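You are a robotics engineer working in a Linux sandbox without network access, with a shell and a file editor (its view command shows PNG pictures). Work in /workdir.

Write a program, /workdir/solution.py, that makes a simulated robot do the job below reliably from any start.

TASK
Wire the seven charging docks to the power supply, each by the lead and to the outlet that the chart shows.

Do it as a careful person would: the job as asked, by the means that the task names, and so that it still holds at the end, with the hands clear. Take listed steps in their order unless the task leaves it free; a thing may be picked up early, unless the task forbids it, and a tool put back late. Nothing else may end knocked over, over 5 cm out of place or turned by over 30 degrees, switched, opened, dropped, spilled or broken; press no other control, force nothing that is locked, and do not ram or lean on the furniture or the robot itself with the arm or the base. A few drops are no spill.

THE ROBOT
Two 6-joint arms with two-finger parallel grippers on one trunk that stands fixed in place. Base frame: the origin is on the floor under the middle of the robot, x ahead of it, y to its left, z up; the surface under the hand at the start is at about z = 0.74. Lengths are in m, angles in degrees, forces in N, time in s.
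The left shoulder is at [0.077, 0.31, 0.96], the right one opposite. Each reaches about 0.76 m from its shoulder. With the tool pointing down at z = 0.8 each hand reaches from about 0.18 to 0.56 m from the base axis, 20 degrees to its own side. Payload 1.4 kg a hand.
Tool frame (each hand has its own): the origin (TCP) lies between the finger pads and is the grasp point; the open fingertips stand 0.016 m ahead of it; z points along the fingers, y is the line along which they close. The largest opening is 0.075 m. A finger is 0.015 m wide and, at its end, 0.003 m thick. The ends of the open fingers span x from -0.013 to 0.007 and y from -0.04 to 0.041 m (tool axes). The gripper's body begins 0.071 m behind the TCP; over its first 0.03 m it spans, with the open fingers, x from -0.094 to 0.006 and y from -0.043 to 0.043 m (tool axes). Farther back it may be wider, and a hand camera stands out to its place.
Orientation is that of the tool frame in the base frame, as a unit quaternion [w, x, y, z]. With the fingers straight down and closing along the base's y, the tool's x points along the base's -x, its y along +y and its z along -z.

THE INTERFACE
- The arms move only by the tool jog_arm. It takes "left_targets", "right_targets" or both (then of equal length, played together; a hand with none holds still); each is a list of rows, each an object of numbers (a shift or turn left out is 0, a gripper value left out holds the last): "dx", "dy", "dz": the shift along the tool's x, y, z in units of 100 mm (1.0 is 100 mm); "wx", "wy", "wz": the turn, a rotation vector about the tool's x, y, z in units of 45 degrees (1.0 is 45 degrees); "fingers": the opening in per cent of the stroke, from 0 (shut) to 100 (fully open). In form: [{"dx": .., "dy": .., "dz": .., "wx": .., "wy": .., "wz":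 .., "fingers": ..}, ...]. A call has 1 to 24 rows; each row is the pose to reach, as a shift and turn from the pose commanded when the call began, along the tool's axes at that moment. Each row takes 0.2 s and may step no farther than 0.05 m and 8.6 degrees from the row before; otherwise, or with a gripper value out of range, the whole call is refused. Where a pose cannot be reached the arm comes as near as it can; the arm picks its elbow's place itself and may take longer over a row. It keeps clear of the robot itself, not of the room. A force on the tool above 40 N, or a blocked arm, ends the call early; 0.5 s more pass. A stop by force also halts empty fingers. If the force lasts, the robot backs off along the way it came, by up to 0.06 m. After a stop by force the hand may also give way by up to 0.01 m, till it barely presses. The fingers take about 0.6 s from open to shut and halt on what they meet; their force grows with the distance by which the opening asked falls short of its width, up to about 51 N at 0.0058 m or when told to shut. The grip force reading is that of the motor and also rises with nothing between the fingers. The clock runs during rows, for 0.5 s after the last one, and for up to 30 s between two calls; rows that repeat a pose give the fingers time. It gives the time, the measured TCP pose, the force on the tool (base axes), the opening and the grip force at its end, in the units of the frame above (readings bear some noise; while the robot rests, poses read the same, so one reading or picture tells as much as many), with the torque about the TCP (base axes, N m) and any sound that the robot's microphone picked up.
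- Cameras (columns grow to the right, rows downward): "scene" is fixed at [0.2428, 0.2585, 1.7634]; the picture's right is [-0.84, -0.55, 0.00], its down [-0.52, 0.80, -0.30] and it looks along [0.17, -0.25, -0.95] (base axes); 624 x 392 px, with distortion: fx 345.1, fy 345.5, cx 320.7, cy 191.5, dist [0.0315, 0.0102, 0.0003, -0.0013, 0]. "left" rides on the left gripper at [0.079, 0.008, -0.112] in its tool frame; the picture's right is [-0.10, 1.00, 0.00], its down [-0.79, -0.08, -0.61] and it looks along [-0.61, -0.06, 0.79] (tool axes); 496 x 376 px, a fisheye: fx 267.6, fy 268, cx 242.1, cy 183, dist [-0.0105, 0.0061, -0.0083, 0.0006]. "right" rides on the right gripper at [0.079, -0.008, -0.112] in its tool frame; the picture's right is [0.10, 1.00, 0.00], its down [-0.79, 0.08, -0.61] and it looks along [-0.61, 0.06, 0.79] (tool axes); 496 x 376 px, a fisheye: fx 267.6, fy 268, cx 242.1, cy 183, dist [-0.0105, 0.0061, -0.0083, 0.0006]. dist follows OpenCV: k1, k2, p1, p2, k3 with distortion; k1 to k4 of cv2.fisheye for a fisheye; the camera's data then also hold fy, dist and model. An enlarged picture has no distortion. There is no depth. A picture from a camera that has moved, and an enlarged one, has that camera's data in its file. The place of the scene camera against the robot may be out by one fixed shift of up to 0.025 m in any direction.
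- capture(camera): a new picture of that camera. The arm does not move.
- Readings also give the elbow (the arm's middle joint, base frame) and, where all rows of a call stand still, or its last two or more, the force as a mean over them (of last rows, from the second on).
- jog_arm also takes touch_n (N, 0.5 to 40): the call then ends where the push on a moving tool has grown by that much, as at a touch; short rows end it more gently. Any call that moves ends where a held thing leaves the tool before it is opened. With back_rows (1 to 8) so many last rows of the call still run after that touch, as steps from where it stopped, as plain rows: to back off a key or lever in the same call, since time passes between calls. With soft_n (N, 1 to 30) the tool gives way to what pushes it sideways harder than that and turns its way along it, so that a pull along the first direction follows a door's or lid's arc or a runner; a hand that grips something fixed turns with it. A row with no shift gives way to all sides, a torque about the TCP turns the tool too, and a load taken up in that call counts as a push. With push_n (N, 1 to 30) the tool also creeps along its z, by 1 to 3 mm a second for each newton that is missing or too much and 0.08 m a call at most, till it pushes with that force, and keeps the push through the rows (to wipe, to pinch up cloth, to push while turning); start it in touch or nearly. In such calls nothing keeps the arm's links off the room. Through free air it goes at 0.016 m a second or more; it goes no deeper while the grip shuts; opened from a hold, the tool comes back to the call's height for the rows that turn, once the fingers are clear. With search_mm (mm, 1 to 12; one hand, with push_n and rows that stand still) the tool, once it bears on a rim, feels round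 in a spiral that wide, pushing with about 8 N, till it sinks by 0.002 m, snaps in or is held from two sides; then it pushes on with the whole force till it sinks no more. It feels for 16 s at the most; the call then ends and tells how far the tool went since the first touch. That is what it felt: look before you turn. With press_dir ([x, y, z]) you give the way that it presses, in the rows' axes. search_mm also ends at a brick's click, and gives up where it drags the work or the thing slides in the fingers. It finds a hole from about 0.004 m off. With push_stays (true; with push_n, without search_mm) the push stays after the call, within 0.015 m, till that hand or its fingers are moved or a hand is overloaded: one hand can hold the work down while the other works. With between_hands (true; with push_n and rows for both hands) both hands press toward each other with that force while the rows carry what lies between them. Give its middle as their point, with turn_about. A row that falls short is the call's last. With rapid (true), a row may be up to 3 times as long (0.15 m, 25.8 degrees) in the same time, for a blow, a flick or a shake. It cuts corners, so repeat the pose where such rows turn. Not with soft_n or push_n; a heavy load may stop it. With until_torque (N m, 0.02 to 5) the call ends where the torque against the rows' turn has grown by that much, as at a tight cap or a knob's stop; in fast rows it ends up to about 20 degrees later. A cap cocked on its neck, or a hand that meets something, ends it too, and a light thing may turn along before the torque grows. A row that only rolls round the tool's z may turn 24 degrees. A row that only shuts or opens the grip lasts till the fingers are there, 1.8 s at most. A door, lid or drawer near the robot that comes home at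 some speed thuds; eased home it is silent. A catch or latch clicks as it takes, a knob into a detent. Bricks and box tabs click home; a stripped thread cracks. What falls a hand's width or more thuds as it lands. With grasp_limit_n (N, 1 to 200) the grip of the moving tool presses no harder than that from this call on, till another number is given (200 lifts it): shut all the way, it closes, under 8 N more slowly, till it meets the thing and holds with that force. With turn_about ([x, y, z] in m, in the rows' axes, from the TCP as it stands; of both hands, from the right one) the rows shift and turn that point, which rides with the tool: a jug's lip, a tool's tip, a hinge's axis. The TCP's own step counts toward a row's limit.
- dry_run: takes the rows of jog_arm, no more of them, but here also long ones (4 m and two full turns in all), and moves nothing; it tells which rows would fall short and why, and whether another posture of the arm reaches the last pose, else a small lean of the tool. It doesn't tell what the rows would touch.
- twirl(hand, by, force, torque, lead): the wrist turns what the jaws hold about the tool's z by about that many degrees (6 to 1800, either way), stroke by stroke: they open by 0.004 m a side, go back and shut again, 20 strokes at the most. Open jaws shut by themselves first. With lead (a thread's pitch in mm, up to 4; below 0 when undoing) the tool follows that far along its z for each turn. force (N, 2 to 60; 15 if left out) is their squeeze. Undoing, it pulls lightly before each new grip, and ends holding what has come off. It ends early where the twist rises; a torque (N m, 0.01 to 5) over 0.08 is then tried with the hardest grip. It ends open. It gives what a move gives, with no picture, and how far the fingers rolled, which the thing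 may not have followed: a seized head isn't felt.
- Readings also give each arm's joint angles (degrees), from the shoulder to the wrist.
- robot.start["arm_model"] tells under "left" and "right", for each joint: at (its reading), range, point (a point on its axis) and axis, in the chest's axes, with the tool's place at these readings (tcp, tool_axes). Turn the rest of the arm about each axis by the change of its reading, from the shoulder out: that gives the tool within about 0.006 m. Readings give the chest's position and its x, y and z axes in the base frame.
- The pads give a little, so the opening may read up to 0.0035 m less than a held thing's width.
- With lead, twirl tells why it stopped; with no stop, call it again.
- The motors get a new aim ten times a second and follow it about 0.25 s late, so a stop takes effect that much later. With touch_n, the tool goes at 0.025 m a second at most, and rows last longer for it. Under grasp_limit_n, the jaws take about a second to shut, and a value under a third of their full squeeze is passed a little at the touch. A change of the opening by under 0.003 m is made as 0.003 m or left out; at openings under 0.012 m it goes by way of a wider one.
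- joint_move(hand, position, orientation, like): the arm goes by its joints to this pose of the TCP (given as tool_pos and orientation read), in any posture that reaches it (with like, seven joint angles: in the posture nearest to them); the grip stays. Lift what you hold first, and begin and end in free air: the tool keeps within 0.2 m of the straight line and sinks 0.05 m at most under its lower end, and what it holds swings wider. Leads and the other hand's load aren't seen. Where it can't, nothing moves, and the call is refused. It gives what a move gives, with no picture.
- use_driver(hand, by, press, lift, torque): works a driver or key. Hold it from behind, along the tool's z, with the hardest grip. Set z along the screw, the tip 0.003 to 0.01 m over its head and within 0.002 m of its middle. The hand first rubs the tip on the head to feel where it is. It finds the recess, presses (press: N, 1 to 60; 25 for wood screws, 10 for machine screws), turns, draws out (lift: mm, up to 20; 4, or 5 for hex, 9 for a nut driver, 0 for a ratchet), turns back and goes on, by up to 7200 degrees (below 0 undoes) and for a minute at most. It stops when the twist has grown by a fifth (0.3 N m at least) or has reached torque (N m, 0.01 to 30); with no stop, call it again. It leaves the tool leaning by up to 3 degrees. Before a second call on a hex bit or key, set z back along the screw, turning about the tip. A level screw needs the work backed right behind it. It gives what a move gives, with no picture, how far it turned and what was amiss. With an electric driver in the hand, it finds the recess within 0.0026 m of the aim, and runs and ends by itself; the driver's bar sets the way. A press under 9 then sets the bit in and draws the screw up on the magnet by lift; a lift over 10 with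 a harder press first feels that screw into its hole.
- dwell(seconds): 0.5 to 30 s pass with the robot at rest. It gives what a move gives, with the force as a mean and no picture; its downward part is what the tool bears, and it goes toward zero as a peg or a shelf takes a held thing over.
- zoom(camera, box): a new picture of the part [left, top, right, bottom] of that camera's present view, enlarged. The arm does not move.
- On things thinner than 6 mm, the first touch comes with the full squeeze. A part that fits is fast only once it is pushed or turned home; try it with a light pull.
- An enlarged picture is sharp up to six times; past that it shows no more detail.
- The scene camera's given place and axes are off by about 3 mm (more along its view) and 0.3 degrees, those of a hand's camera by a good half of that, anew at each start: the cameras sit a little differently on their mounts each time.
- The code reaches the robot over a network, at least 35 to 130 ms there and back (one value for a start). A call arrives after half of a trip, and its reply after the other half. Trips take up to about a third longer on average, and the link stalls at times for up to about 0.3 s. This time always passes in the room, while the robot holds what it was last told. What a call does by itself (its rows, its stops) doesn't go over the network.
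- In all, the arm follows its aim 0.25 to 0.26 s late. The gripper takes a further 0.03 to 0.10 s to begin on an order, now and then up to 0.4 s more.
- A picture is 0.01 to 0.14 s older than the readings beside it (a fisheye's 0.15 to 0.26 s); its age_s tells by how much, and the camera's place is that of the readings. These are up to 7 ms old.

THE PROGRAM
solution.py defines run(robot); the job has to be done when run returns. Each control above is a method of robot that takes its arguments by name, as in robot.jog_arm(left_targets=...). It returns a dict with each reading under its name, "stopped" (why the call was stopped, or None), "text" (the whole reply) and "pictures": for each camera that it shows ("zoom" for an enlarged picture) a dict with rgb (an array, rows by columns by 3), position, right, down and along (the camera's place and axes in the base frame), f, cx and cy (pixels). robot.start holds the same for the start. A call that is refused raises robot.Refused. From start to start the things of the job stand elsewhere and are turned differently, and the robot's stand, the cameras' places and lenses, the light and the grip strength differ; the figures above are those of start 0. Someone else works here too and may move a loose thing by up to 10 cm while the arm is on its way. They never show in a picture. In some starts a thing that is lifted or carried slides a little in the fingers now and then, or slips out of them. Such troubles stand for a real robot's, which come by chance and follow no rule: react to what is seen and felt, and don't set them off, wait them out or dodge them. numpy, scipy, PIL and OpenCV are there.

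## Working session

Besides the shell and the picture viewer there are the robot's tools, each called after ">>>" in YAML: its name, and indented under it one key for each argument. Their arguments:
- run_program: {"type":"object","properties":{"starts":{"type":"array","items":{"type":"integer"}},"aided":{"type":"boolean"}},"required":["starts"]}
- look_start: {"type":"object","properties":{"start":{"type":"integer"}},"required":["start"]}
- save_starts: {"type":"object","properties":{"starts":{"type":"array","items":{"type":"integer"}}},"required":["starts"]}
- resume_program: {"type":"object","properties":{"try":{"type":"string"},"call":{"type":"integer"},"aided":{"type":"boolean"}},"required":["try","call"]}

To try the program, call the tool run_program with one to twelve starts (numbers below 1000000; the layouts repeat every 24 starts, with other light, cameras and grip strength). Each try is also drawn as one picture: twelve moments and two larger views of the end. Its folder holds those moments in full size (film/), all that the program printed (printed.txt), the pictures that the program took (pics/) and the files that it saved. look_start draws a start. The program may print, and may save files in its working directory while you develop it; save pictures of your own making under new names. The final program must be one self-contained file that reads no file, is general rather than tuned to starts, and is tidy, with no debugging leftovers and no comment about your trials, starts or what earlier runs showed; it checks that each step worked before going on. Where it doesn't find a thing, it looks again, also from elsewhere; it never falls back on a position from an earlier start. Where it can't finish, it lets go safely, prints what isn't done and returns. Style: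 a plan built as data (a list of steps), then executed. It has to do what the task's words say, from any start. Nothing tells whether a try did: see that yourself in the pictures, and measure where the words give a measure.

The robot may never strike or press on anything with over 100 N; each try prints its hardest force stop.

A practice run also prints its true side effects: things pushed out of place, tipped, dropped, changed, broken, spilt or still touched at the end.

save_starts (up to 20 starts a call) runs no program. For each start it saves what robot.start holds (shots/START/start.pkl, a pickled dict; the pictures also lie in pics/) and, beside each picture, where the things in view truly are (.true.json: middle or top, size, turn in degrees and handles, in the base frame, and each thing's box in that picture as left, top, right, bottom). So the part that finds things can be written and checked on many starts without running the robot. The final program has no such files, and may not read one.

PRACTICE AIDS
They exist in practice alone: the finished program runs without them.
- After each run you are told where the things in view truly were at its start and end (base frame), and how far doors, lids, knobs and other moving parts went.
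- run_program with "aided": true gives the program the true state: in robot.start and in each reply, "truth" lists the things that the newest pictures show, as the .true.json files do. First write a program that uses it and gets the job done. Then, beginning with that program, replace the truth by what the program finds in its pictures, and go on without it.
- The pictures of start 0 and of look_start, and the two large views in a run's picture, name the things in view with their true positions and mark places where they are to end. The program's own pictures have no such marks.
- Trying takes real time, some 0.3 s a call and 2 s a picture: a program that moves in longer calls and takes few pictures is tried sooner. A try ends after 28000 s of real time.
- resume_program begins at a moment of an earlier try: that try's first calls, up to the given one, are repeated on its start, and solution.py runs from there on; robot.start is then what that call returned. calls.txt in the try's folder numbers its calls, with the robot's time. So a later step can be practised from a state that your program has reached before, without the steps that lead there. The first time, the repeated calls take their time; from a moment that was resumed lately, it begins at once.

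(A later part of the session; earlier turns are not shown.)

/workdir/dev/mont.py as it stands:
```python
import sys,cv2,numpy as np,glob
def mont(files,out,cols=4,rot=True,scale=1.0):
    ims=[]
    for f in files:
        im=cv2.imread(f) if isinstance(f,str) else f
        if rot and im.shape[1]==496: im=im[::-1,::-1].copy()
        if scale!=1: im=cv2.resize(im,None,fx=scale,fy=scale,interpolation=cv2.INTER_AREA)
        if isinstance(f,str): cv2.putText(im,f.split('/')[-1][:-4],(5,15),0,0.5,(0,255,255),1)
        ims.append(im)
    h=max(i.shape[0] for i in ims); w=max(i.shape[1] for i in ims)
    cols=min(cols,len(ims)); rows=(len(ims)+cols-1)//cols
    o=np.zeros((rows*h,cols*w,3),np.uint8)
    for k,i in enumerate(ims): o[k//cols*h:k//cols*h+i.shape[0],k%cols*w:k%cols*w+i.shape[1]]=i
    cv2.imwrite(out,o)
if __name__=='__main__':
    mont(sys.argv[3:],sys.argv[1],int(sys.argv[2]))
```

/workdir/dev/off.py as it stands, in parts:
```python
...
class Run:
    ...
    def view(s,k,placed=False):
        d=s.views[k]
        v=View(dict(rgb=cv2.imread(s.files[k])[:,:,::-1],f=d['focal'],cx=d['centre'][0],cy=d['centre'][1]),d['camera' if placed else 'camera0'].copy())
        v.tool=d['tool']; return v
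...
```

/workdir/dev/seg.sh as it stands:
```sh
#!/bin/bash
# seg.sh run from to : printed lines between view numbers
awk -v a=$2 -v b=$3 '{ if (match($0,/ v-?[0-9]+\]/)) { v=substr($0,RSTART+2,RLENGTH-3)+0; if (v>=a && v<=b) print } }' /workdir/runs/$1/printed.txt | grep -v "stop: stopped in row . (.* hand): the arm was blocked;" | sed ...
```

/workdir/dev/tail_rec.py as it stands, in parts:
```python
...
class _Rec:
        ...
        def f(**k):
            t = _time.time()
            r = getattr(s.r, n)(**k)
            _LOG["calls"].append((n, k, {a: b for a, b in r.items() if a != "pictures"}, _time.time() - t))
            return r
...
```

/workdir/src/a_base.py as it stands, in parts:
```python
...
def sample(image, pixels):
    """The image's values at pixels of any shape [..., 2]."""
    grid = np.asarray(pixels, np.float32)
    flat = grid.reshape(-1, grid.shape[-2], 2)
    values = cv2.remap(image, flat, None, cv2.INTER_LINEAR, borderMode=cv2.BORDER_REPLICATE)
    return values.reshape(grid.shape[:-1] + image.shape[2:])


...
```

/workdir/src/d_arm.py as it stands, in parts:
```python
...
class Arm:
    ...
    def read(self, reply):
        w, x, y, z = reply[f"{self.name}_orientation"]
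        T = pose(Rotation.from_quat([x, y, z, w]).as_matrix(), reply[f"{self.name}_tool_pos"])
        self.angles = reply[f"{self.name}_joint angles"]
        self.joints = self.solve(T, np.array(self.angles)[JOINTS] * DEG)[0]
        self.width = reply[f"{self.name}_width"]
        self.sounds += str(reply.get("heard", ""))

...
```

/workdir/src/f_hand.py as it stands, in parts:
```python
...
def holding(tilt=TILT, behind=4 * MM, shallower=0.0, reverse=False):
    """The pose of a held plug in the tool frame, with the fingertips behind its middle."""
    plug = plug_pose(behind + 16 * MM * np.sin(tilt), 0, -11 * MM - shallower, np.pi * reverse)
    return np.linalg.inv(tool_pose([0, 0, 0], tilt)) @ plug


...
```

View /workdir/v/a.png

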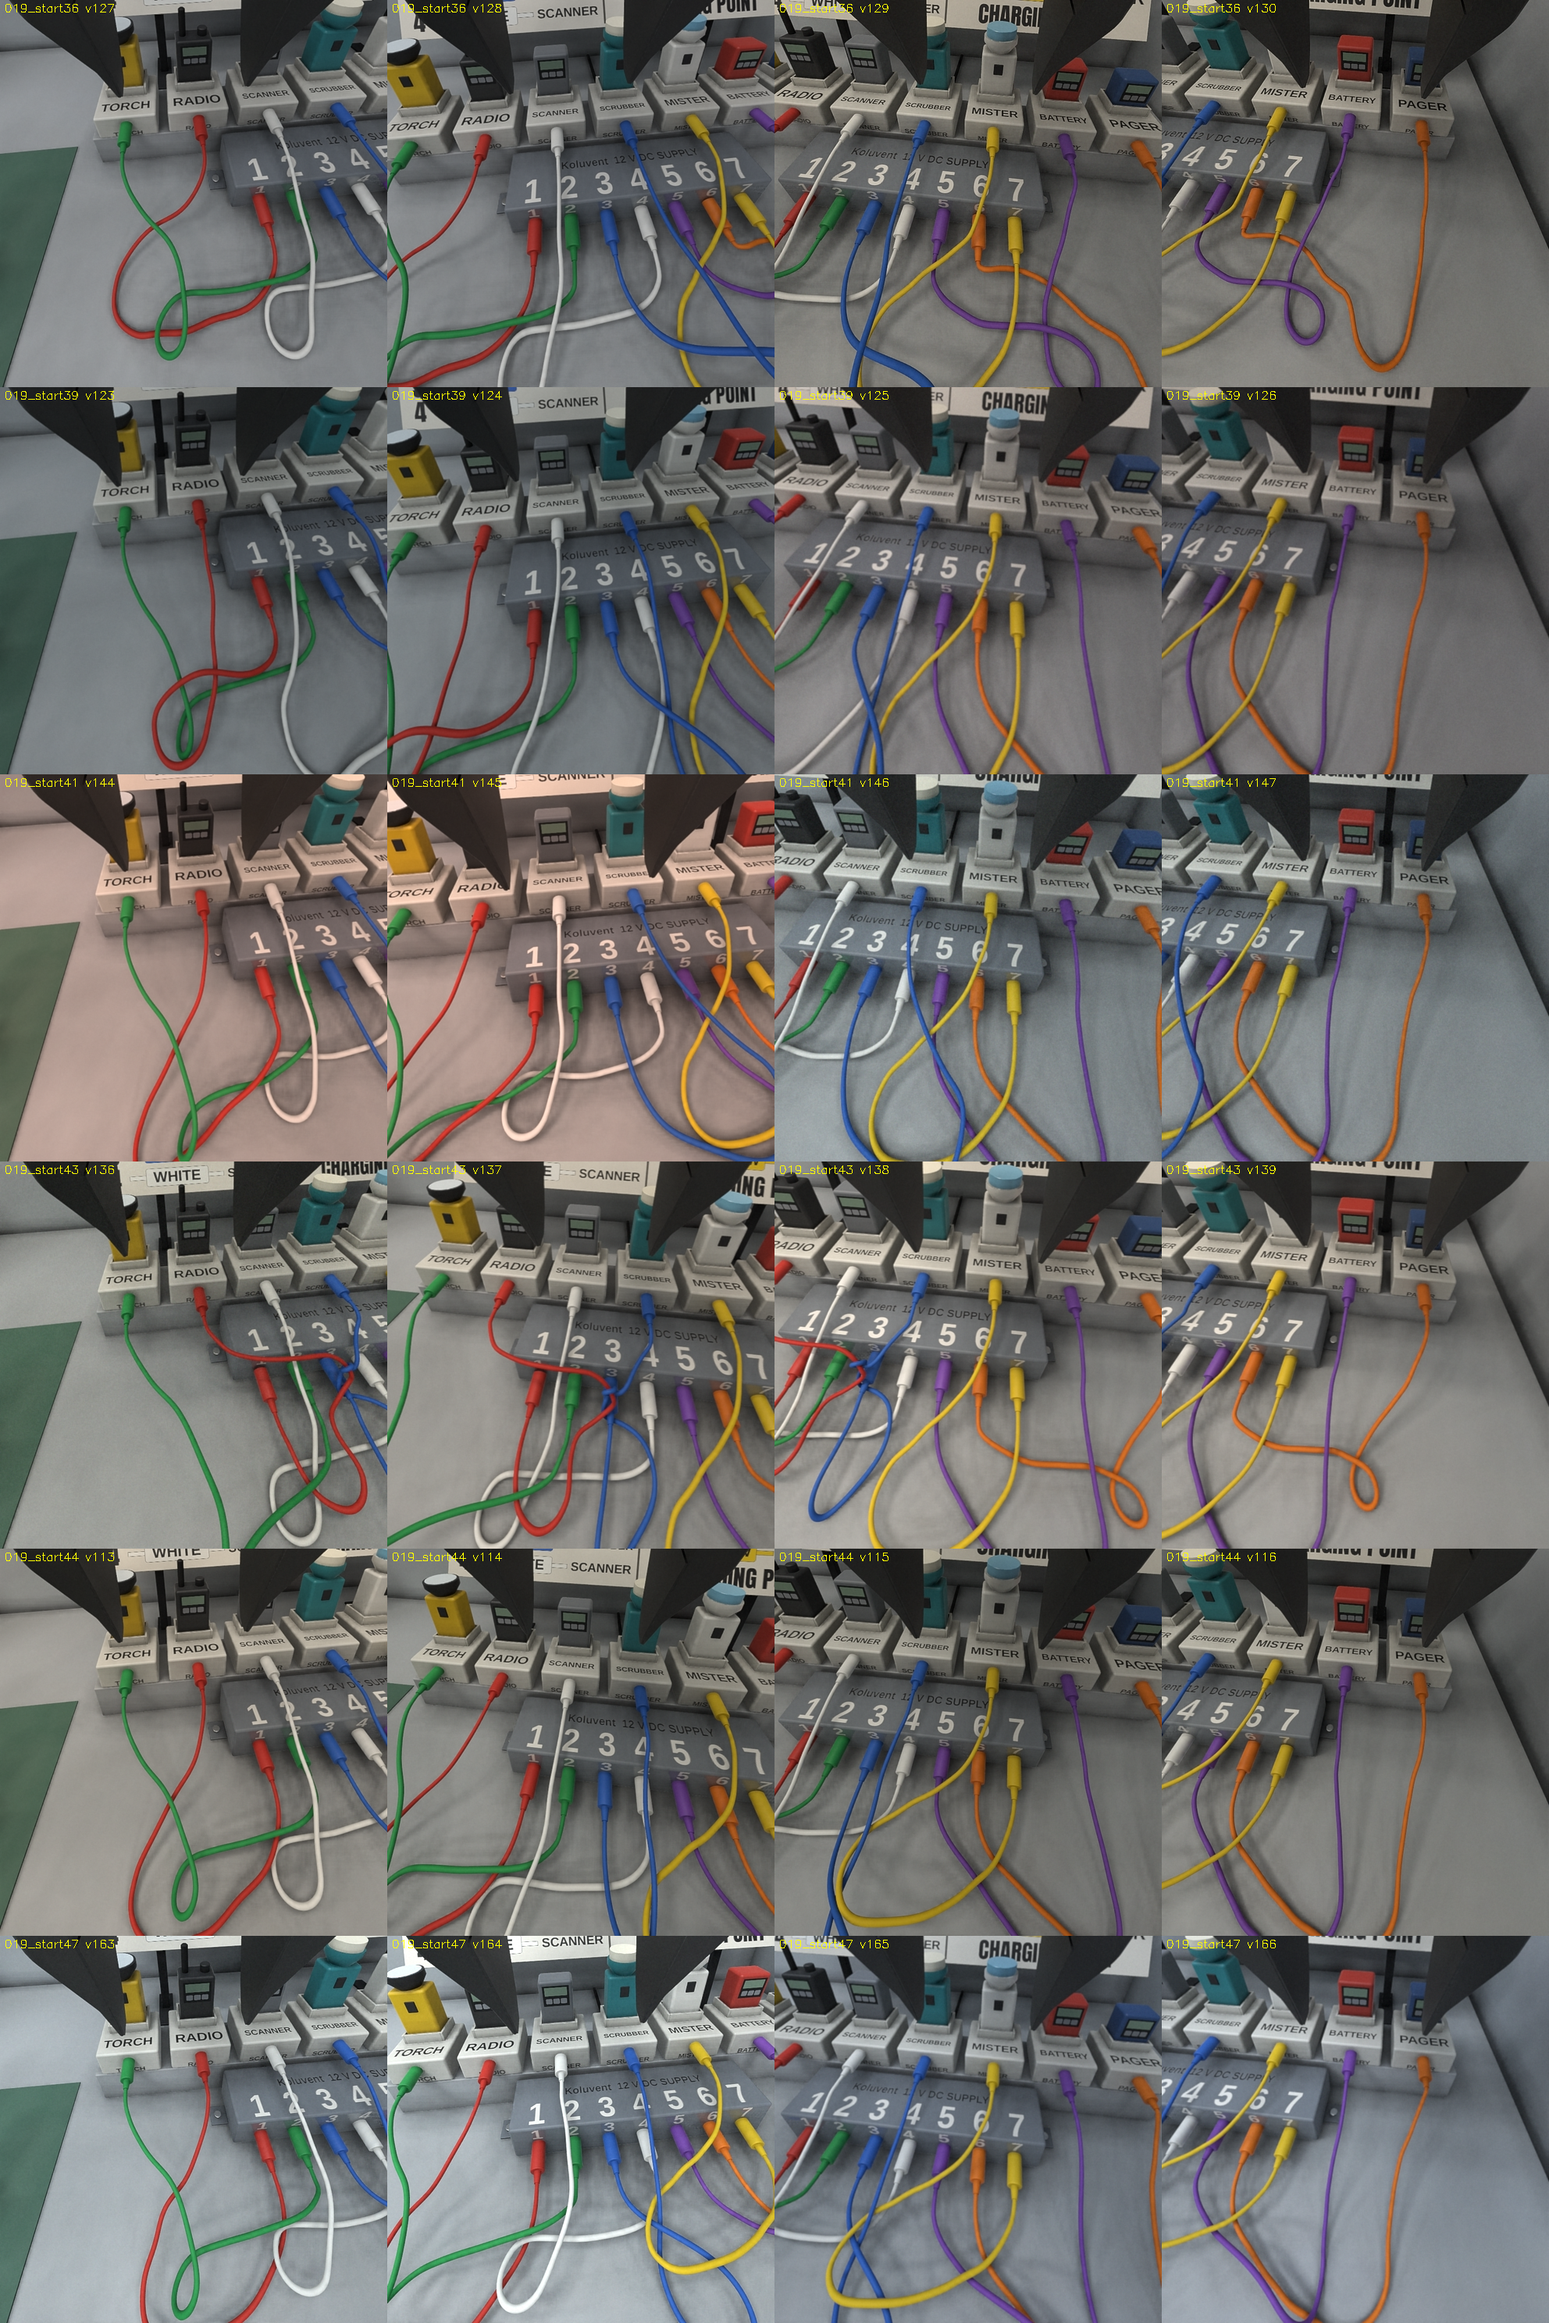

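```bash
cd /workdir; dev/seg.sh 019_start39 28 34; echo; dev/seg.sh 019_start39 56 60; echo;  dev/seg.sh 019_start47 23 27; echo; dev/seg.sh 019_start47 64 78
```

```text
[c86 v28] hover (-115.4 251.3 -17.5 h71.0 p0.6) 1.00 (-116.7 248.0 -15.3 h70.9 p-1.7) 1.00 (-119.6 239.9 -10.2 h71.7 p-4.9) 0.63 (-115.5 251.2 -17.5 h71.0 p0.6) 1.00
[c88 v28] down 1.7 [ 0.65 -1.59 1.66]
[c89 v28] grip 0.0136
[c91 v29] held (16.5 1.6 -13.0 h-0.1 p2.2) 0.7 heel [-13.86 -1.67 -3.32] expected [-13.52 0. -4.17] w 0.0136
[c91 v29] fit True draped False
[c92 v29] haul (-132.1 198.6 80.9 h70.7 p1.2) strain 0.1 0.0136
[c93 v29] haul (-57.7 189.5 80.2 h35.5 p-1.0) strain 0.2 0.0136
[c94 v29] haul (12.7 176.8 83.5 h0.4 p-2.3) strain 0.7 0.0136
[c95 v29] haul (13.9 177.5 58.4 h0.1 p-2.1) strain 0.5 0.0136
[c98 v31] held (17.5 1.6 -13.5 h0.2 p3.2) 0.8 heel [-14.82 -1.6 -2.5 ] expected [-13.86 -1.67 -3.32] w 0.0136
[c98 v31] socket True [-0. 0.41 0.77] tip [-13.82 0.16 -2.23] bias [-0.06 0.01 -0.36 -0.26 0.21 -0.18] elbow 93
[c101 v31] near [-6.3 -0.55 -0.05]
[c102 v31] poke [8.27 0.42 0.34]
[c103 v31] push (4, 4) [9.42 1.09 1.26] 0.0136 
[c104 v31] push (8, 11, 11) [11.71 1.52 2.79] 0.0136 
[c105 v31] push (11, 15, 18, 20, 20) [13.94 2.27 4.14] 0.0136 
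[c106 v31] push (12, 18, 23, 26, 26) [10.53 1.01 2.37] 0.0136 
[c108 v31] push (0, 0) [-12.27 4.37 -12.78] 0.0136 
[c110 v32] held (18.2 1.5 -14.0 h0.1 p3.6) 0.8 heel [-15.54 -1.5 -1.93] expected [-14.82 -1.6 -2.5 ] w 0.0136
[c110 v32] socket True [ 0. 0.54 -1.11] tip [-13.05 0.64 -0.09] bias [-0.03 0.13 -0.43 -0.38 0.25 -0.11] elbow 91
[c113 v32] near [-1.83 -0.06 0.24]
[c114 v32] poke [8.2 0.18 0.91]
[c115 v32] push (4, 4) [10.02 0.11 2.71] 0.0136 
[c116 v32] push (8, 11, 11) [12.32 1.01 3.74] 0.0136 
[c117 v32] push (11, 15, 18, 20, 20) [15.25 1.76 5.18] 0.0136 
[c118 v32] push (0, 0) [-4.32 -1.95 -4.75] 0.0136 
[c120 v33] held (19.0 1.5 -14.4 h0.1 p3.7) 0.87 heel [-16.3 -1.47 -1.37] expected [-15.54 -1.5 -1.93] w 0.0136
[c120 v33] TROUBLE the red plug has shifted in the fingers
[c125 v33] ===== connect ('radio dock',)
[c127 v34] shortfalls {'outlet 1': [-0.1], 'radio dock': []} {'radio dock'}

[c250 v56] held (15.8 -1.5 -10.7 h-1.2 p3.5) 0.63 heel [-13.35 1.25 -5.34] expected [-9.97 0. -6.93] w 0.0136
[c250 v56] fit True draped False
[c251 v56] haul (-108.8 -50.6 79.9 h2.0 p-2.2) strain 0.1 0.0136
[c252 v56] haul (-84.8 -25.5 81.5 h1.9 p-2.5) strain 0.1 0.0136
[c253 v56] haul (-60.0 1.3 80.4 h1.1 p-3.7) strain 0.2 0.0136
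[c254 v56] haul (-60.7 1.9 39.5 h1.3 p-3.6) strain 0.2 0.0136
[c255 v56] haul (-58.8 0.7 0.7 h0.9 p-3.6) strain 0.2 0.0136
[c258 v58] held (17.5 -1.2 -12.0 h-1.0 p5.1) 0.67 heel [-15.06 0.98 -3.58] expected [-13.35 1.25 -5.34] w 0.0136
[c258 v58] socket True [ 0. -0.83 1.13] tip [-12.16 0.58 -2.09] bias [-0.05 0.02 -0.39 0.05 0.18 0.04] elbow 89
[c261 v58] near [-2. 0.28 0.39]
[c262 v58] poke [ 7.3 -0.15 0.8 ]
[c263 v58] push (4, 4) [ 7.61 -1.28 4.41] 0.0136 
[c264 v58] push (8, 11, 11) [10. -1.34 5.2 ] 0.0136 
[c265 v58] push (0, 0) [-5.89 -0.5 -3.39] 0.0136 
[c267 v59] held (19.3 -1.0 -12.7 h-0.7 p5.9) 0.81 heel [-16.81 0.83 -2.39] expected [-15.06 0.98 -3.58] w 0.0136
[c267 v59] TROUBLE the white plug has shifted in the fingers
[c272 v59] ===== connect ('outlet 4',)
[c275 v60] shortfalls {'outlet 1': [0.2], 'outlet 2': [-0.1], 'outlet 4': [], 'radio dock': [-0.3]} {'outlet 4'}

[c59 v23] held (16.6 1.2 -11.0 h0.2 p3.3) 0.69 heel [-14.15 -1.17 -5.08] expected [-12.08 0. -7.08] w 0.0132
[c59 v23] fit True draped False
[c59 v23] swing
[c60 v23] haul (-46.4 268.5 69.6 h-1.4 p-1.6) strain 0.4 0.0132
[c61 v23] haul (-44.7 218.8 93.8 h-1.4 p-1.1) strain 0.4 0.0132
[c62 v23] haul (-46.2 170.5 113.0 h-0.2 p-0.9) strain 0.2 0.0132
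[c63 v23] haul (-42.8 120.0 138.2 h-0.1 p0.0) strain 0.1 0.0132
[c64 v23] haul (-60.2 118.8 80.6 h-0.0 p-2.9) strain 0.3 0.0132
[c65 v23] haul (-60.7 119.2 41.6 h0.0 p-3.2) strain 0.3 0.0132
[c66 v23] haul (-61.9 117.7 -0.1 h-0.4 p-3.3) strain 0.1 0.0132
[c69 v25] held (18.3 0.8 -11.7 h-0.1 p4.7) 0.76 heel [-15.9 -0.87 -3.87] expected [-14.15 -1.17 -5.08] w 0.0132
[c69 v25] socket True [0. 1.23 0.47] tip [-9.85 -2.18 -0.6 ] bias [-0.05 -0.03 -0.35 0.11 -0.04 -0.04] elbow 107
[c73 v25] near [-5.11 -0.29 0.03]
[c74 v25] poke [ 8.13 0.84 -0.11]
[c75 v25] push (4, 4) [9.16 1.16 3.27] 0.0132 
[c76 v25] push (8, 11, 11) [11.3 1.86 4.65] 0.0132 
[c77 v25] push (11, 15, 18, 20, 20) [14.27 2.68 6.01] 0.0132 
[c78 v25] push (0, 0) [-0.8 0.47 0.13] 0.0132 
[c80 v26] held (19.6 0.7 -12.3 h-0.1 p5.8) 0.78 heel [-17.2 -0.77 -2.8 ] expected [-15.9 -0.87 -3.87] w 0.0132
[c80 v26] TROUBLE the red plug has shifted in the fingers
[c85 v26] ===== connect ('outlet 1',)
[c87 v27] shortfalls {'outlet 1': []} {'outlet 1'}

[c275 v64] held (15.5 0.9 -11.6 h-0.5 p2.6) 0.59 heel [-12.92 -1. -4.7 ] expected [-10.2 0. -6.25] w 0.0132
[c275 v64] fit True draped False
[c275 v64] swing
[c276 v64] haul (-91.8 -72.1 65.4 h-9.1 p-1.9) strain 0.4 0.0132
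[c277 v64] haul (-79.4 -30.9 102.7 h-7.0 p-1.1) strain 0.1 0.0132
[c278 v64] haul (-67.8 9.6 138.6 h-4.6 p-0.8) strain 0.2 0.0132
[c279 v64] haul (-56.0 48.3 172.7 h-2.3 p-0.5) strain 0.2 0.0132
[c280 v64] haul (-42.7 90.2 208.6 h0.2 p0.0) strain 0.2 0.0132
[c281 v64] haul (-22.0 90.3 167.0 h0.2 p-0.6) strain 0.1 0.0132
[c282 v64] haul (-5.6 89.1 122.7 h0.3 p-1.8) strain 0.1 0.0132
[c283 v64] haul (15.5 88.5 81.4 h0.4 p-2.7) strain 0.4 0.0132
[c284 v64] haul (15.8 87.7 57.6 h0.5 p-2.1) strain 0.1 0.0132
[c287 v66] held (16.9 0.8 -12.4 h-0.2 p4.2) 0.72 heel [-14.41 -0.82 -3.36] expected [-12.92 -1. -4.7 ] w 0.0132
[c287 v66] socket True [0. 0.61 1.31] tip [-12.45 -0.75 -1.92] bias [-0.02 -0.06 -0.35 -0.07 0.05 0.09] elbow 77
[c290 v66] near [-3.5 0.13 0.44]
[c291 v66] poke [ 5.21 0.6 -1.01]
[c292 v66] push (4, 4) [8.83 0.7 1.37] 0.0132 
[c293 v66] push (8, 11, 11) [10.59 1.18 4.51] 0.0132 
[c294 v66] push (11, 15, 18, 20, 20) [13.59 2.58 5.63] 0.0132 
[c295 v66] push (0, 0) [-2.38 1.27 -3.46] 0.0132 
[c297 v67] held (18.9 0.6 -13.4 h-0.2 p5.7) 0.7 heel [-16.37 -0.7 -1.8 ] expected [-14.41 -0.82 -3.36] w 0.0132
[c297 v67] TROUBLE the white plug has shifted in the fingers
[c302 v67] ===== connect ('scanner dock',)
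[c304 v68] shortfalls {'outlet 1': [0.1], 'outlet 2': [-0.0], 'radio dock': [-0.3], 'scanner dock': [], 'torch dock': [0.1]} {'scanner dock'}
[c306 v69] survey left 90 white(-124.3 113.2 -18.6 h64.8 p2.4)
[c308 v70] crossing 0
[c308 v70] choice insert left 0.06 (-125.4 112.2 -18.0 h58.1 p-6.6) 1 place (-125.4 112.2 -18.0 h58.1 p-6.6) hold (15.0 0.0 -11.0 h0.0 p0.0)
[c311 v71] hover (-124.8 113.3 -16.1 h57.7 p-6.7) 0.85 (-126.6 110.7 -13.6 h57.6 p-8.6) 0.85 (-130.1 105.2 -8.8 h57.9 p-11.3) 0.57 (-124.6 113.6 -16.5 h58.0 p-5.7) 0.85
[c317 v71] down 1.1 [-0.34 -0.47 1.1 ]
[c318 v71] grip 0.0134
[c320 v72] held (14.5 0.5 -13.0 h-0.3 p-0.6) 0.69 heel [-11.68 -0.57 -4.03] expected [-12.98 0. -4.86] w 0.0134
[c320 v72] fit True draped False
[c320 v72] swing
[c321 v72] haul (-152.9 73.0 66.9 h57.5 p-4.6) strain 0.2 0.0134
[c322 v72] haul (-114.5 79.3 113.5 h38.6 p-3.2) strain 0.1 0.0134
[c323 v72] haul (-79.0 84.4 161.2 h18.9 p-1.4) strain 0.4 0.0134
[c324 v72] haul (-43.1 90.3 208.8 h0.1 p-0.1) strain 0.2 0.0134
[c325 v72] haul (-24.3 90.5 166.9 h-0.0 p-0.5) strain 0.8 0.0134
[c326 v72] haul (-4.0 90.0 125.7 h0.0 p0.5) strain 0.2 0.0134
[c327 v72] haul (15.4 89.4 82.7 h0.5 p0.7) strain 0.2 0.0134
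[c328 v72] haul (15.5 89.0 57.6 h0.2 p0.6) strain 0.5 0.0134
[c331 v74] held (15.8 0.7 -13.6 h-0.5 p1.0) 0.72 heel [-13.03 -0.83 -3.03] expected [-11.68 -0.57 -4.03] w 0.0134
[c331 v74] socket True [0. 0.89 1.27] tip [-10.64 -1.79 -0.94] bias [ 0.03 0.05 -0.3 -0.14 0.15 -0.05] elbow 81
[c333 v74] near [-0.96 -0.39 0.51]
[c334 v74] poke [7.07 1.01 1.02]
[c335 v74] push (4, 4) [9.58 0.27 6.62] 0.0134 
[c336 v74] push (0, 0) [ -7.88 4.53 -11.03] 0.0134 
[c338 v75] held (17.2 0.6 -14.3 h-0.5 p2.0) 0.8 heel [-14.48 -0.73 -2.02] expected [-13.03 -0.83 -3.03] w 0.0134
[c338 v75] socket True [ 0. 0.82 -0.27] tip [-12.1 -0.65 -0.04] bias [ 0.01 -0.03 -0.2 -0.12 0.06 0.05] elbow 79
[c341 v75] near [-6.23 0.03 -0.25]
[c342 v75] poke [ 8.08 -1.59 1.28]
[c343 v75] push (4, 4) [11.19 -2.07 4.99] 0.0134 
[c344 v75] push (8, 11, 11) [13.36 -0.78 5.97] 0.0134 
[c345 v75] push (0, 0) [ -6.07 1.48 -11.89] 0.0134 
[c347 v76] held (18.2 0.5 -14.8 h-0.5 p2.6) 0.8 heel [-15.42 -0.64 -1.33] expected [-14.48 -0.73 -2.02] w 0.0134
[c347 v76] socket True [-0. 0.63 2.48] tip [-10.9 -0.08 -2.33] bias [ 0.09 0. -0.19 -0.2 0.19 -0.06] elbow 78
[c352 v76] near [-6.97 0.55 -0.48]
[c353 v76] poke [ 5.06 0.17 -0.96]
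[c354 v76] push (4, 4) [12.16 -0.82 5.39] 0.0134 
[c355 v76] push (0, 0) [ -5.27 2.9 -11.93] 0.0134 
[c357 v77] held (18.8 0.5 -15.1 h-0.4 p3.2) 0.81 heel [-16.06 -0.58 -0.84] expected [-15.42 -0.64 -1.33] w 0.0134
[c357 v77] TROUBLE the white plug has shifted in the fingers
[c362 v77] ===== connect ('scanner dock',)
[c364 v78] shortfalls {'outlet 1': [0.1], 'outlet 2': [-0.0], 'radio dock': [-0.3], 'scanner dock': [], 'torch dock': [0.1]} {'scanner dock'}
```

```bash
cd /workdir; cat > dev/ins.py <<'P'
import sys,re,glob,numpy as np
rows=[]
num=r'-?\d+\.?\d*(?:e-?\d+)?'
for d in sorted(sum([glob.glob('/workdir/runs/%s_*'%a) for a in sys.argv[1:]],[])):
    L=open(d+'/printed.txt').read().split('\n'); cur=None; step=None; want=None; first=None; held=None; arm=None
    for l in L:
        m=re.match(r"\[c(\d+) v(-?\d+)\] +(.*)",l)
        if not m: continue
        t=m.group(3); f=lambda s:[float(x) for x in re.findall(num,s)]
        if t.startswith('====='): step=t.split("'")[1] if "'" in t else ''; cur=None
        elif t.startswith('choice'): want=f(t.split('hold')[1]); first=None; arm=t.split()[2]; n=0
        elif t.startswith('held'):
            held=f(t); 
            if first is None: first=held
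        elif t.startswith('socket'):
            n+=1
            cur=dict(run=d.split('/')[-1],v=int(m.group(2)),step=step,want=want,first=first,held=held,n=n,arm=arm,push=[],ok=False,poke=None,elbow=f(t.split('elbow')[1])[0]); rows.append(cur)
        elif cur and t.startswith('poke'): cur['poke']=f(t)
        elif cur and t.startswith('push'):
            cur['push'].append(f(t.split('[')[1].split(']')[0])); 
            if 'snap' in t: cur['ok']=True
if __name__=='__main__':
    R=[r for r in rows if r['n']==1]
    print(len(R),'first attempts', sum(r['ok'] for r in R))
    hx=np.array([r['held'][6] for r in R]); hz=np.array([r['held'][8] for r in R]); ok=np.array([r['ok'] for r in R])
    zz=np.array([max([p[2] for p in r['push'][:3]] or [0]) for r in R])
    creep=np.array([r['held'][0]-r['first'][0] for r in R])
    for lo,hi in ((-20,-15),(-15,-13.5),(-13.5,-12),(-12,-10),(-10,-8),(-8,-6),(-6,0)):
        k=(hx>=lo)&(hx<hi); print('heel x',lo,hi,k.sum(),'ok',ok[k].sum(),'maxz %.1f'%zz[k].mean(),'creep %.1f'%creep[k].mean(), 'hz %.1f'%hz[k].mean())
    for lo,hi in ((-12,-6),(-6,-4.5),(-4.5,-3),(-3,-1.5),(-1.5,1)):
        k=(hz>=lo)&(hz<hi); print('heel z',lo,hi,k.sum(),'ok',ok[k].sum(),'maxz %.1f'%zz[k].mean(),'creep %.1f'%creep[k].mean())
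    import collections
    g=collections.defaultdict(list)
    for r in R: g[tuple(np.round(r['want'][:5]))].append(r)
    for w,rs in sorted(g.items()):
        print(w,len(rs),'ok',sum(r['ok'] for r in rs),'first dx %.1f+-%.1f dz %.1f+-%.1f'%(np.mean([r['first'][0]-w[0] for r in rs]),np.std([r['first'][0]-w[0] for r in rs]),np.mean([r['first'][2]-w[2] for r in rs]),np.std([r['first'][2]-w[2] for r in rs])))
    for r in R:
        if not r['ok']: print(r['run'],r['v'],r['step'],r['arm'],'want',r['want'][0],r['want'][2],r['want'][4],'heel',r['held'][6],r['held'][8],'elb',r['elbow'],'poke',r['poke'],r['push'])
P
python3 dev/ins.py 016 017 018 019 | cut -c1-260
```

```text
287 first attempts 268
heel x -20 -15 4 ok 1 maxz 3.3 creep 1.6 hz -3.5
heel x -15 -13.5 18 ok 16 maxz 1.9 creep 0.8 hz -3.8
heel x -13.5 -12 39 ok 33 maxz 2.3 creep 0.6 hz -4.6
heel x -12 -10 75 ok 70 maxz 1.9 creep 0.3 hz -4.9
heel x -10 -8 90 ok 88 maxz 1.8 creep -0.2 hz -5.0
heel x -8 -6 41 ok 40 maxz 1.7 creep -0.3 hz -4.9
heel x -6 0 20 ok 20 maxz 1.7 creep -0.6 hz -4.3
heel z -12 -6 32 ok 31 maxz 2.1 creep -0.2
heel z -6 -4.5 157 ok 150 maxz 1.8 creep 0.0
heel z -4.5 -3 73 ok 63 maxz 2.0 creep 0.4
heel z -3 -1.5 18 ok 17 maxz 1.7 creep 0.4
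heel z -1.5 1 7 ok 7 maxz 2.2 creep -0.1
(np.float64(9.0), np.float64(0.0), np.float64(-14.0), np.float64(0.0), np.float64(0.0)) 7 ok 7 first dx 1.3+-2.8 dz -0.1+-1.0
(np.float64(9.0), np.float64(0.0), np.float64(-12.0), np.float64(0.0), np.float64(-6.0)) 2 ok 2 first dx 0.6+-2.4 dz -1.5+-1.1
(np.float64(9.0), np.float64(0.0), np.float64(-11.0), np.float64(0.0), np.float64(0.0)) 14 ok 13 first dx 0.7+-2.1 dz -0.6+-0.7
(np.float64(11.0), np.float64(0.0), np.float64(-10.0), np.float64(0.0), np.float64(8.0)) 1 ok 1 first dx 1.5+-0.0 dz 0.6+-0.0
(np.float64(12.0), np.float64(0.0), np.float64(-14.0), np.float64(0.0), np.float64(-13.0)) 3 ok 2 first dx 0.4+-1.7 dz -1.4+-2.0
(np.float64(12.0), np.float64(0.0), np.float64(-12.0), np.float64(0.0), np.float64(-6.0)) 9 ok 8 first dx 1.4+-2.0 dz -0.3+-0.7
(np.float64(12.0), np.float64(0.0), np.float64(-11.0), np.float64(0.0), np.float64(0.0)) 231 ok 218 first dx 0.4+-1.8 dz -0.4+-1.0
(np.float64(14.0), np.float64(0.0), np.float64(-9.0), np.float64(0.0), np.float64(8.0)) 1 ok 1 first dx 2.0+-0.0 dz -0.3+-0.0
(np.float64(15.0), np.float64(0.0), np.float64(-16.0), np.float64(0.0), np.float64(-6.0)) 1 ok 1 first dx 1.5+-0.0 dz -0.3+-0.0
(np.float64(15.0), np.float64(0.0), np.float64(-14.0), np.float64(0.0), np.float64(0.0)) 6 ok 6 first dx -0.3+-2.0 dz -0.7+-0.6
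(np.float64(15.0), np.float64(0.0), np.float64(-11.0), np.float64(0.0), np.float64(0.0)) 12 ok 9 first dx -1.1+-2.3 dz -1.7+-1.5
016_start2 88 pager dock right want 12.0 -11.0 0.0 heel -13.47 -4.8 elb 99.0 poke [6.54, -0.91, 0.7] [[7.35, -0.55, 1.6], [9.29, 0.39, 3.01], [8.2, -0.21, 1.78], [9.65, 0.54, 2.39], [-15.35, 2.22, -9.8]]
016_start2 120 outlet 5 right want 12.0 -11.0 0.0 heel -10.59 -5.55 elb 117.0 poke [5.14, -1.1, -2.22] [[6.43, -0.96, -0.21], [10.42, -1.38, 1.42], [11.36, -0.18, 0.32], [14.49, -0.31, 1.38], [-3.8, 0.74, -4.36]]
016_start22 64 outlet 3 right want 12.0 -11.0 0.0 heel -12.4 -5.25 elb 89.0 poke [6.08, 1.79, 1.19] [[7.38, 1.58, 4.75], [9.92, 1.68, 5.58], [-5.79, -0.84, -6.59]]
016_start7 83 outlet 3 left want 15.0 -11.0 0.0 heel -12.82 -4.37 elb 96.0 poke [6.87, -2.97, 3.29] [[8.46, -1.54, 4.57], [11.04, 0.25, 6.18], [-4.56, -0.35, -6.37]]
017_start14 87 scrubber dock right want 12.1 -14.1 -13.0 heel -10.14 -3.4 elb 89.0 poke [6.72, 0.26, 0.4] [[9.37, -0.78, 2.78], [11.05, -1.64, 4.68], [13.63, -3.18, 6.41], [-6.28, 0.66, -4.91]]
018_start25 113 outlet 2 right want 12.0 -11.0 0.0 heel -11.79 -6.58 elb 111.0 poke [5.51, -0.94, -2.01] [[7.3, -0.93, 0.46], [11.17, -2.16, 2.07], [12.0, -0.01, 0.79], [15.77, -0.32, 2.03], [9.04, 3.46, 0.98], [15.34, -0.61, 2.22]]
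018_start32 125 scanner dock right want 9.0 -11.0 0.0 heel -7.43 -4.55 elb 76.0 poke None []
018_start34 41 pager dock right want 12.0 -11.0 0.0 heel -11.81 -5.29 elb 92.0 poke [6.94, 0.29, 0.58] [[7.84, -0.4, 1.32], [9.79, -0.18, 2.85], [12.93, -0.18, 3.78], [9.15, 0.34, 3.25], [-11.53, 0.46, -11.36]]
019_start36 37 outlet 2 left want 12.0 -11.0 0.0 heel -11.55 -4.18 elb 102.0 poke [6.9, 0.89, 1.29] [[8.24, 1.4, 2.4], [10.59, 2.58, 3.12], [9.28, 1.29, 2.65], [10.29, 1.49, 2.89], [-14.36, 4.58, -12.45]]
019_start36 44 torch dock left want 12.0 -11.0 0.0 heel -12.09 -4.52 elb 98.0 poke [7.99, 0.08, 1.24] [[9.15, 0.15, 6.08], [-10.43, 0.54, -7.75]]
019_start36 81 battery dock right want 12.0 -11.0 0.0 heel -15.49 -3.57 elb 93.0 poke None []
019_start39 31 radio dock left want 15.0 -11.0 0.0 heel -14.82 -2.5 elb 93.0 poke [8.27, 0.42, 0.34] [[9.42, 1.09, 1.26], [11.71, 1.52, 2.79], [13.94, 2.27, 4.14], [10.53, 1.01, 2.37], [-12.27, 4.37, -12.78]]
019_start39 58 outlet 4 right want 12.0 -11.0 0.0 heel -15.06 -3.58 elb 89.0 poke [7.3, -0.15, 0.8] [[7.61, -1.28, 4.41], [10.0, -1.34, 5.2], [-5.89, -0.5, -3.39]]
019_start39 79 outlet 6 right want 12.0 -11.0 0.0 heel -9.33 -4.27 elb 104.0 poke [5.03, 0.92, 0.85] [[5.61, 0.81, 2.77], [7.66, 0.93, 4.25], [5.31, 0.26, 3.52], [6.42, -0.17, 3.92], [-14.83, -2.95, -10.39]]
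019_start43 43 torch dock left want 12.0 -11.0 0.0 heel -12.39 -3.74 elb 90.0 poke [4.41, 2.18, -0.6] [[6.63, 1.62, 1.79], [8.91, 1.94, 3.45], [11.3, 2.76, 4.89], [7.42, 1.93, 3.15], [-12.6, 4.45, -11.89]]
019_start44 27 radio dock left want 12.2 -12.3 -6.0 heel -8.53 -5.81 elb 72.0 poke [4.68, 3.3, -2.73] [[6.22, 4.13, -2.01], [8.28, 5.27, -1.25], [-4.04, 3.6, -8.47]]
019_start47 25 outlet 1 left want 12.0 -11.0 0.0 heel -15.9 -3.87 elb 107.0 poke [8.13, 0.84, -0.11] [[9.16, 1.16, 3.27], [11.3, 1.86, 4.65], [14.27, 2.68, 6.01], [-0.8, 0.47, 0.13]]
019_start47 66 scanner dock left want 12.0 -11.0 0.0 heel -14.41 -3.36 elb 77.0 poke [5.21, 0.6, -1.01] [[8.83, 0.7, 1.37], [10.59, 1.18, 4.51], [13.59, 2.58, 5.63], [-2.38, 1.27, -3.46]]
019_start47 74 scanner dock left want 15.0 -11.0 0.0 heel -13.03 -3.03 elb 81.0 poke [7.07, 1.01, 1.02] [[9.58, 0.27, 6.62], [-7.88, 4.53, -11.03]]
```

```bash
cd /workdir; cat > dev/t35.py <<'P'
import sys; sys.argv=['x','016','017','018','019']
__name__='x'
exec(open('/workdir/dev/ins.py').read())
R=[r for r in rows if r['poke']]
P=np.array([r['poke'] for r in R]); ok=np.array([r['ok'] for r in R]); p0=np.array([r['push'][0] for r in R])
print(len(R),P[ok].mean(0),P[ok].std(0),P[~ok].mean(0),P[~ok].std(0))
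for lo,hi in ((-9,-2),(-2,-1),(-1,-.5),(-.5,0),(0,.5),(.5,1),(1,9)):
    k=(P[:,2]>=lo)&(P[:,2]<hi); print('z',lo,hi,k.sum(),(~ok[k]).sum(), ' y',((P[:,1]>=lo)&(P[:,1]<hi)).sum(),(~ok[(P[:,1]>=lo)&(P[:,1]<hi)]).sum())
for arm in('left','right'):
    k=np.array([r['arm']==arm for r in R]); print(arm,P[k&ok].mean(0),P[k&~ok].mean(0),k.sum(),(k&~ok).sum())
for r in rows:
    if r['n']>1: print(r['run'],r['v'],r['n'],r['ok'],r['held'][6],r['poke'])
P
python3 dev/t35.py; cat dev/sim1.py | head -30
```

```text
302 [ 4.76104317  0.02827338 -1.37093525] [1.10110147 1.00080861 1.32311731] [6.46625    0.08916667 0.14666667] [1.19037393 1.32543363 1.30588306]
z -9 -2 65 3  y 8 1
z -2 -1 79 1  y 33 4
z -1 -0.5 77 3  y 27 3
z -0.5 0 45 2  y 85 1
z 0 0.5 18 3  y 76 6
z 0.5 1 12 6  y 32 5
z 1 9 6 6  y 41 4
left [ 5.16063158  0.36263158 -1.31252632] [6.73916667 0.42583333 0.33      ] 107 12
right [ 4.55360656 -0.14530055 -1.40125683] [ 6.19333333 -0.2475     -0.03666667] 195 12
016_start2 89 2 True -13.74 [4.53, -0.63, -1.57]
016_start2 121 2 True -10.77 [4.24, -0.33, -0.77]
016_start22 65 2 True -12.53 [6.1, 0.72, -0.15]
016_start7 84 2 True -13.59 [6.12, 1.17, -1.18]
017_start14 88 2 False -10.1 [6.34, -0.74, 0.53]
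017_start14 89 3 False -10.03 [6.49, -1.69, 0.04]
017_start14 90 4 False -9.85 [5.06, -1.2, -0.94]
017_start14 91 5 False -9.95 [7.17, 0.5, -0.36]
018_start32 126 2 False -7.91 None
018_start32 127 3 False -7.96 None
018_start32 128 4 False -7.91 None
018_start32 129 5 False -8.15 None
018_start34 42 2 True -11.72 [4.16, 1.88, -3.0]
019_start36 38 2 True -12.18 [6.01, 1.24, -1.09]
019_start36 45 2 True -12.53 [6.8, 0.6, -1.17]
019_start39 32 2 False -15.54 [8.2, 0.18, 0.91]
019_start39 80 2 True -9.21 [4.67, -0.59, -1.64]
019_start43 44 2 True -13.22 [6.54, -0.07, -0.4]
019_start44 28 2 True -8.44 [5.0, 1.01, 0.23]
019_start47 75 2 False -14.48 [8.08, -1.59, 1.28]
019_start47 76 3 False -15.42 [5.06, 0.17, -0.96]
exec(open('/workdir/dev/off.py').read())
import time
def say(*a): print(*a)
def show(p): return "(%.1f %.1f %.1f h%.1f p%.1f)" % (*(p[:3, 3] * 1000), heading_of(p) / DEG, pitch_of(p) / DEG)
def mkjob(y0):
    class R: start=pickle.load(open('/workdir/shots/0/start.pkl','rb'))
    job=Job(R)
    for a in job.arms.values():
        a.errors[:3]=-np.array([0.4955,y0,0.7645]); job.ready.append(a)
    return job
if __name__=='__main__':
  for y0 in (-0.02,-0.12):
    job=mkjob(y0)
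    for t in (22,30,36,43):
        print(t,[ (s[:4]+s[-1], ''.join(a.name[0] for a in job.ready if can_insert(a,s,holding(t*DEG)))) for s in SOCKETS])
  print([(b,t,round(1000*clearance(tool_for(seated('outlet 4'),holding(t*DEG,b*MM))),1),round(1000*clearance(tool_for(seated('mister dock'),holding(t*DEG,b*MM))),1),apply(np.linalg.inv(holding(t*DEG,b*MM)),HEEL)[[0,2]].round(4)*1000) for b in (1,4,7) for t in (22,30,43)])
  job=mkjob(0); a=job.ready[0]
  for x,z in ((-90,130),(-90,250),(-90,360),(-90,460),(-180,460),(-70,460),(-70,360),(-170,260),(-110,130)):
    print(x,z,[next(((i,t) for i in range(0,300,30) for t in (30,45,60,75,90) if a.reaches(tool_pose(np.array([x,y+i,z])*MM,t*DEG))),None) for y in (400,300,200,100,0,-100)])
```

```bash
cd /workdir; cat dev/off.py; cat > dev/t36.py <<'P'
exec(open('/workdir/dev/off.py').read())
ims=[]
for run,ks in (('019_start47',(23,25,26)),('019_start47',(72,74,77)),('019_start39',(29,31,33)),('019_start39',(56,58,59))):
    r=Run(run)
    for k in ks:
        v=r.view(k); d=r.views[k]
        # common virtual picture in the camera frame
        c=np.linalg.inv(d['camera'])@d['tool']@holding()
        m=c[:3,3]/c[2,3]
        g=np.linspace(-0.17,0.17,520)
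        px=np.stack(np.broadcast_arrays(g+round(m[0],2),g[:,None]+round(m[1],2)),-1)*v.focal+v.centre
        im=np.clip(sample(v.rgb,px)*1.3,0,255).astype(np.uint8)[::-1,::-1,::-1].copy()
        for q in range(0,520,40): im[q,:,1]=200; im[:,q,1]=200
        cv2.putText(im,run+' v%d'%k,(5,15),0,0.5,(0,255,255),1); ims.append(im)
mont(ims,'/workdir/v/a.png',3,rot=False)
P
python3 dev/t36.py
```

```text
"""offline helpers: load the src modules and recorded views"""
import glob,pickle,sys,os
import numpy as np,cv2
np.set_printoptions(suppress=True,precision=2,linewidth=190)
for f in sorted(glob.glob('/workdir/src/[a-z]_*.py')): exec(compile(open(f).read(),f,'exec'))
sys.path.insert(0,'/workdir/dev')
from mont import mont
SC=np.r_[[1000]*3,[57.3]*3]
class Run:
    def __init__(s,name):
        s.dir=(glob.glob(f'/workdir/runs/{name}')+glob.glob(f'/workdir/runs/{name}_*'))[0]
        s.log=pickle.load(open(s.dir+'/log.pkl','rb'))
        s.files=sorted(glob.glob(s.dir+'/pics/*zoom.png'),key=lambda f:int(os.path.basename(f).split('_')[0]))
        s.views=s.log['views']; s.calls=s.log['calls']
        z=np.cumsum([c[0]=='zoom' for c in s.calls]); s.files=[s.files[z[d['n']-1]-1] for d in s.views]
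    def view(s,k,placed=False):
        d=s.views[k]
        v=View(dict(rgb=cv2.imread(s.files[k])[:,:,::-1],f=d['focal'],cx=d['centre'][0],cy=d['centre'][1]),d['camera' if placed else 'camera0'].copy())
        v.tool=d['tool']; return v
def draw(v,plugs=(),pts=(),up=1):
    im=np.ascontiguousarray(v.rgb[:,:,::-1]).astype(np.uint8)
    for p in plugs:
        o,_=outline(v,p)
        for x,y in v.project(apply(p,o)): cv2.circle(im,(int(x*16),int(y*16)),12,(255,0,255),-1,cv2.LINE_AA,4)
        x,y=v.project(apply(p,TIP)); cv2.circle(im,(int(x*16),int(y*16)),30,(0,255,255),1,cv2.LINE_AA,4)
    for x,y in pts: cv2.circle(im,(int(x*16),int(y*16)),20,(0,0,255),-1,cv2.LINE_AA,4)
    return im
import json
def station_origin(start):
    t=json.load(open(glob.glob(f'/workdir/shots/{start%24}/pics/*scene*.true.json')[0]))['things']
    return t
def truth_of(r,k,y0):
    rep=r.calls[r.views[k]['n']-1][2]; T=rep.get('truth',[]); T=T.get('things',[]) if isinstance(T,dict) else T
    return [(t['name'].split()[0],np.array(t['centre'])-[0.4955,y0,0.7645],t.get('yaw'),t.get('tilt')) for t in T if t['name'].endswith(' plug')]
```

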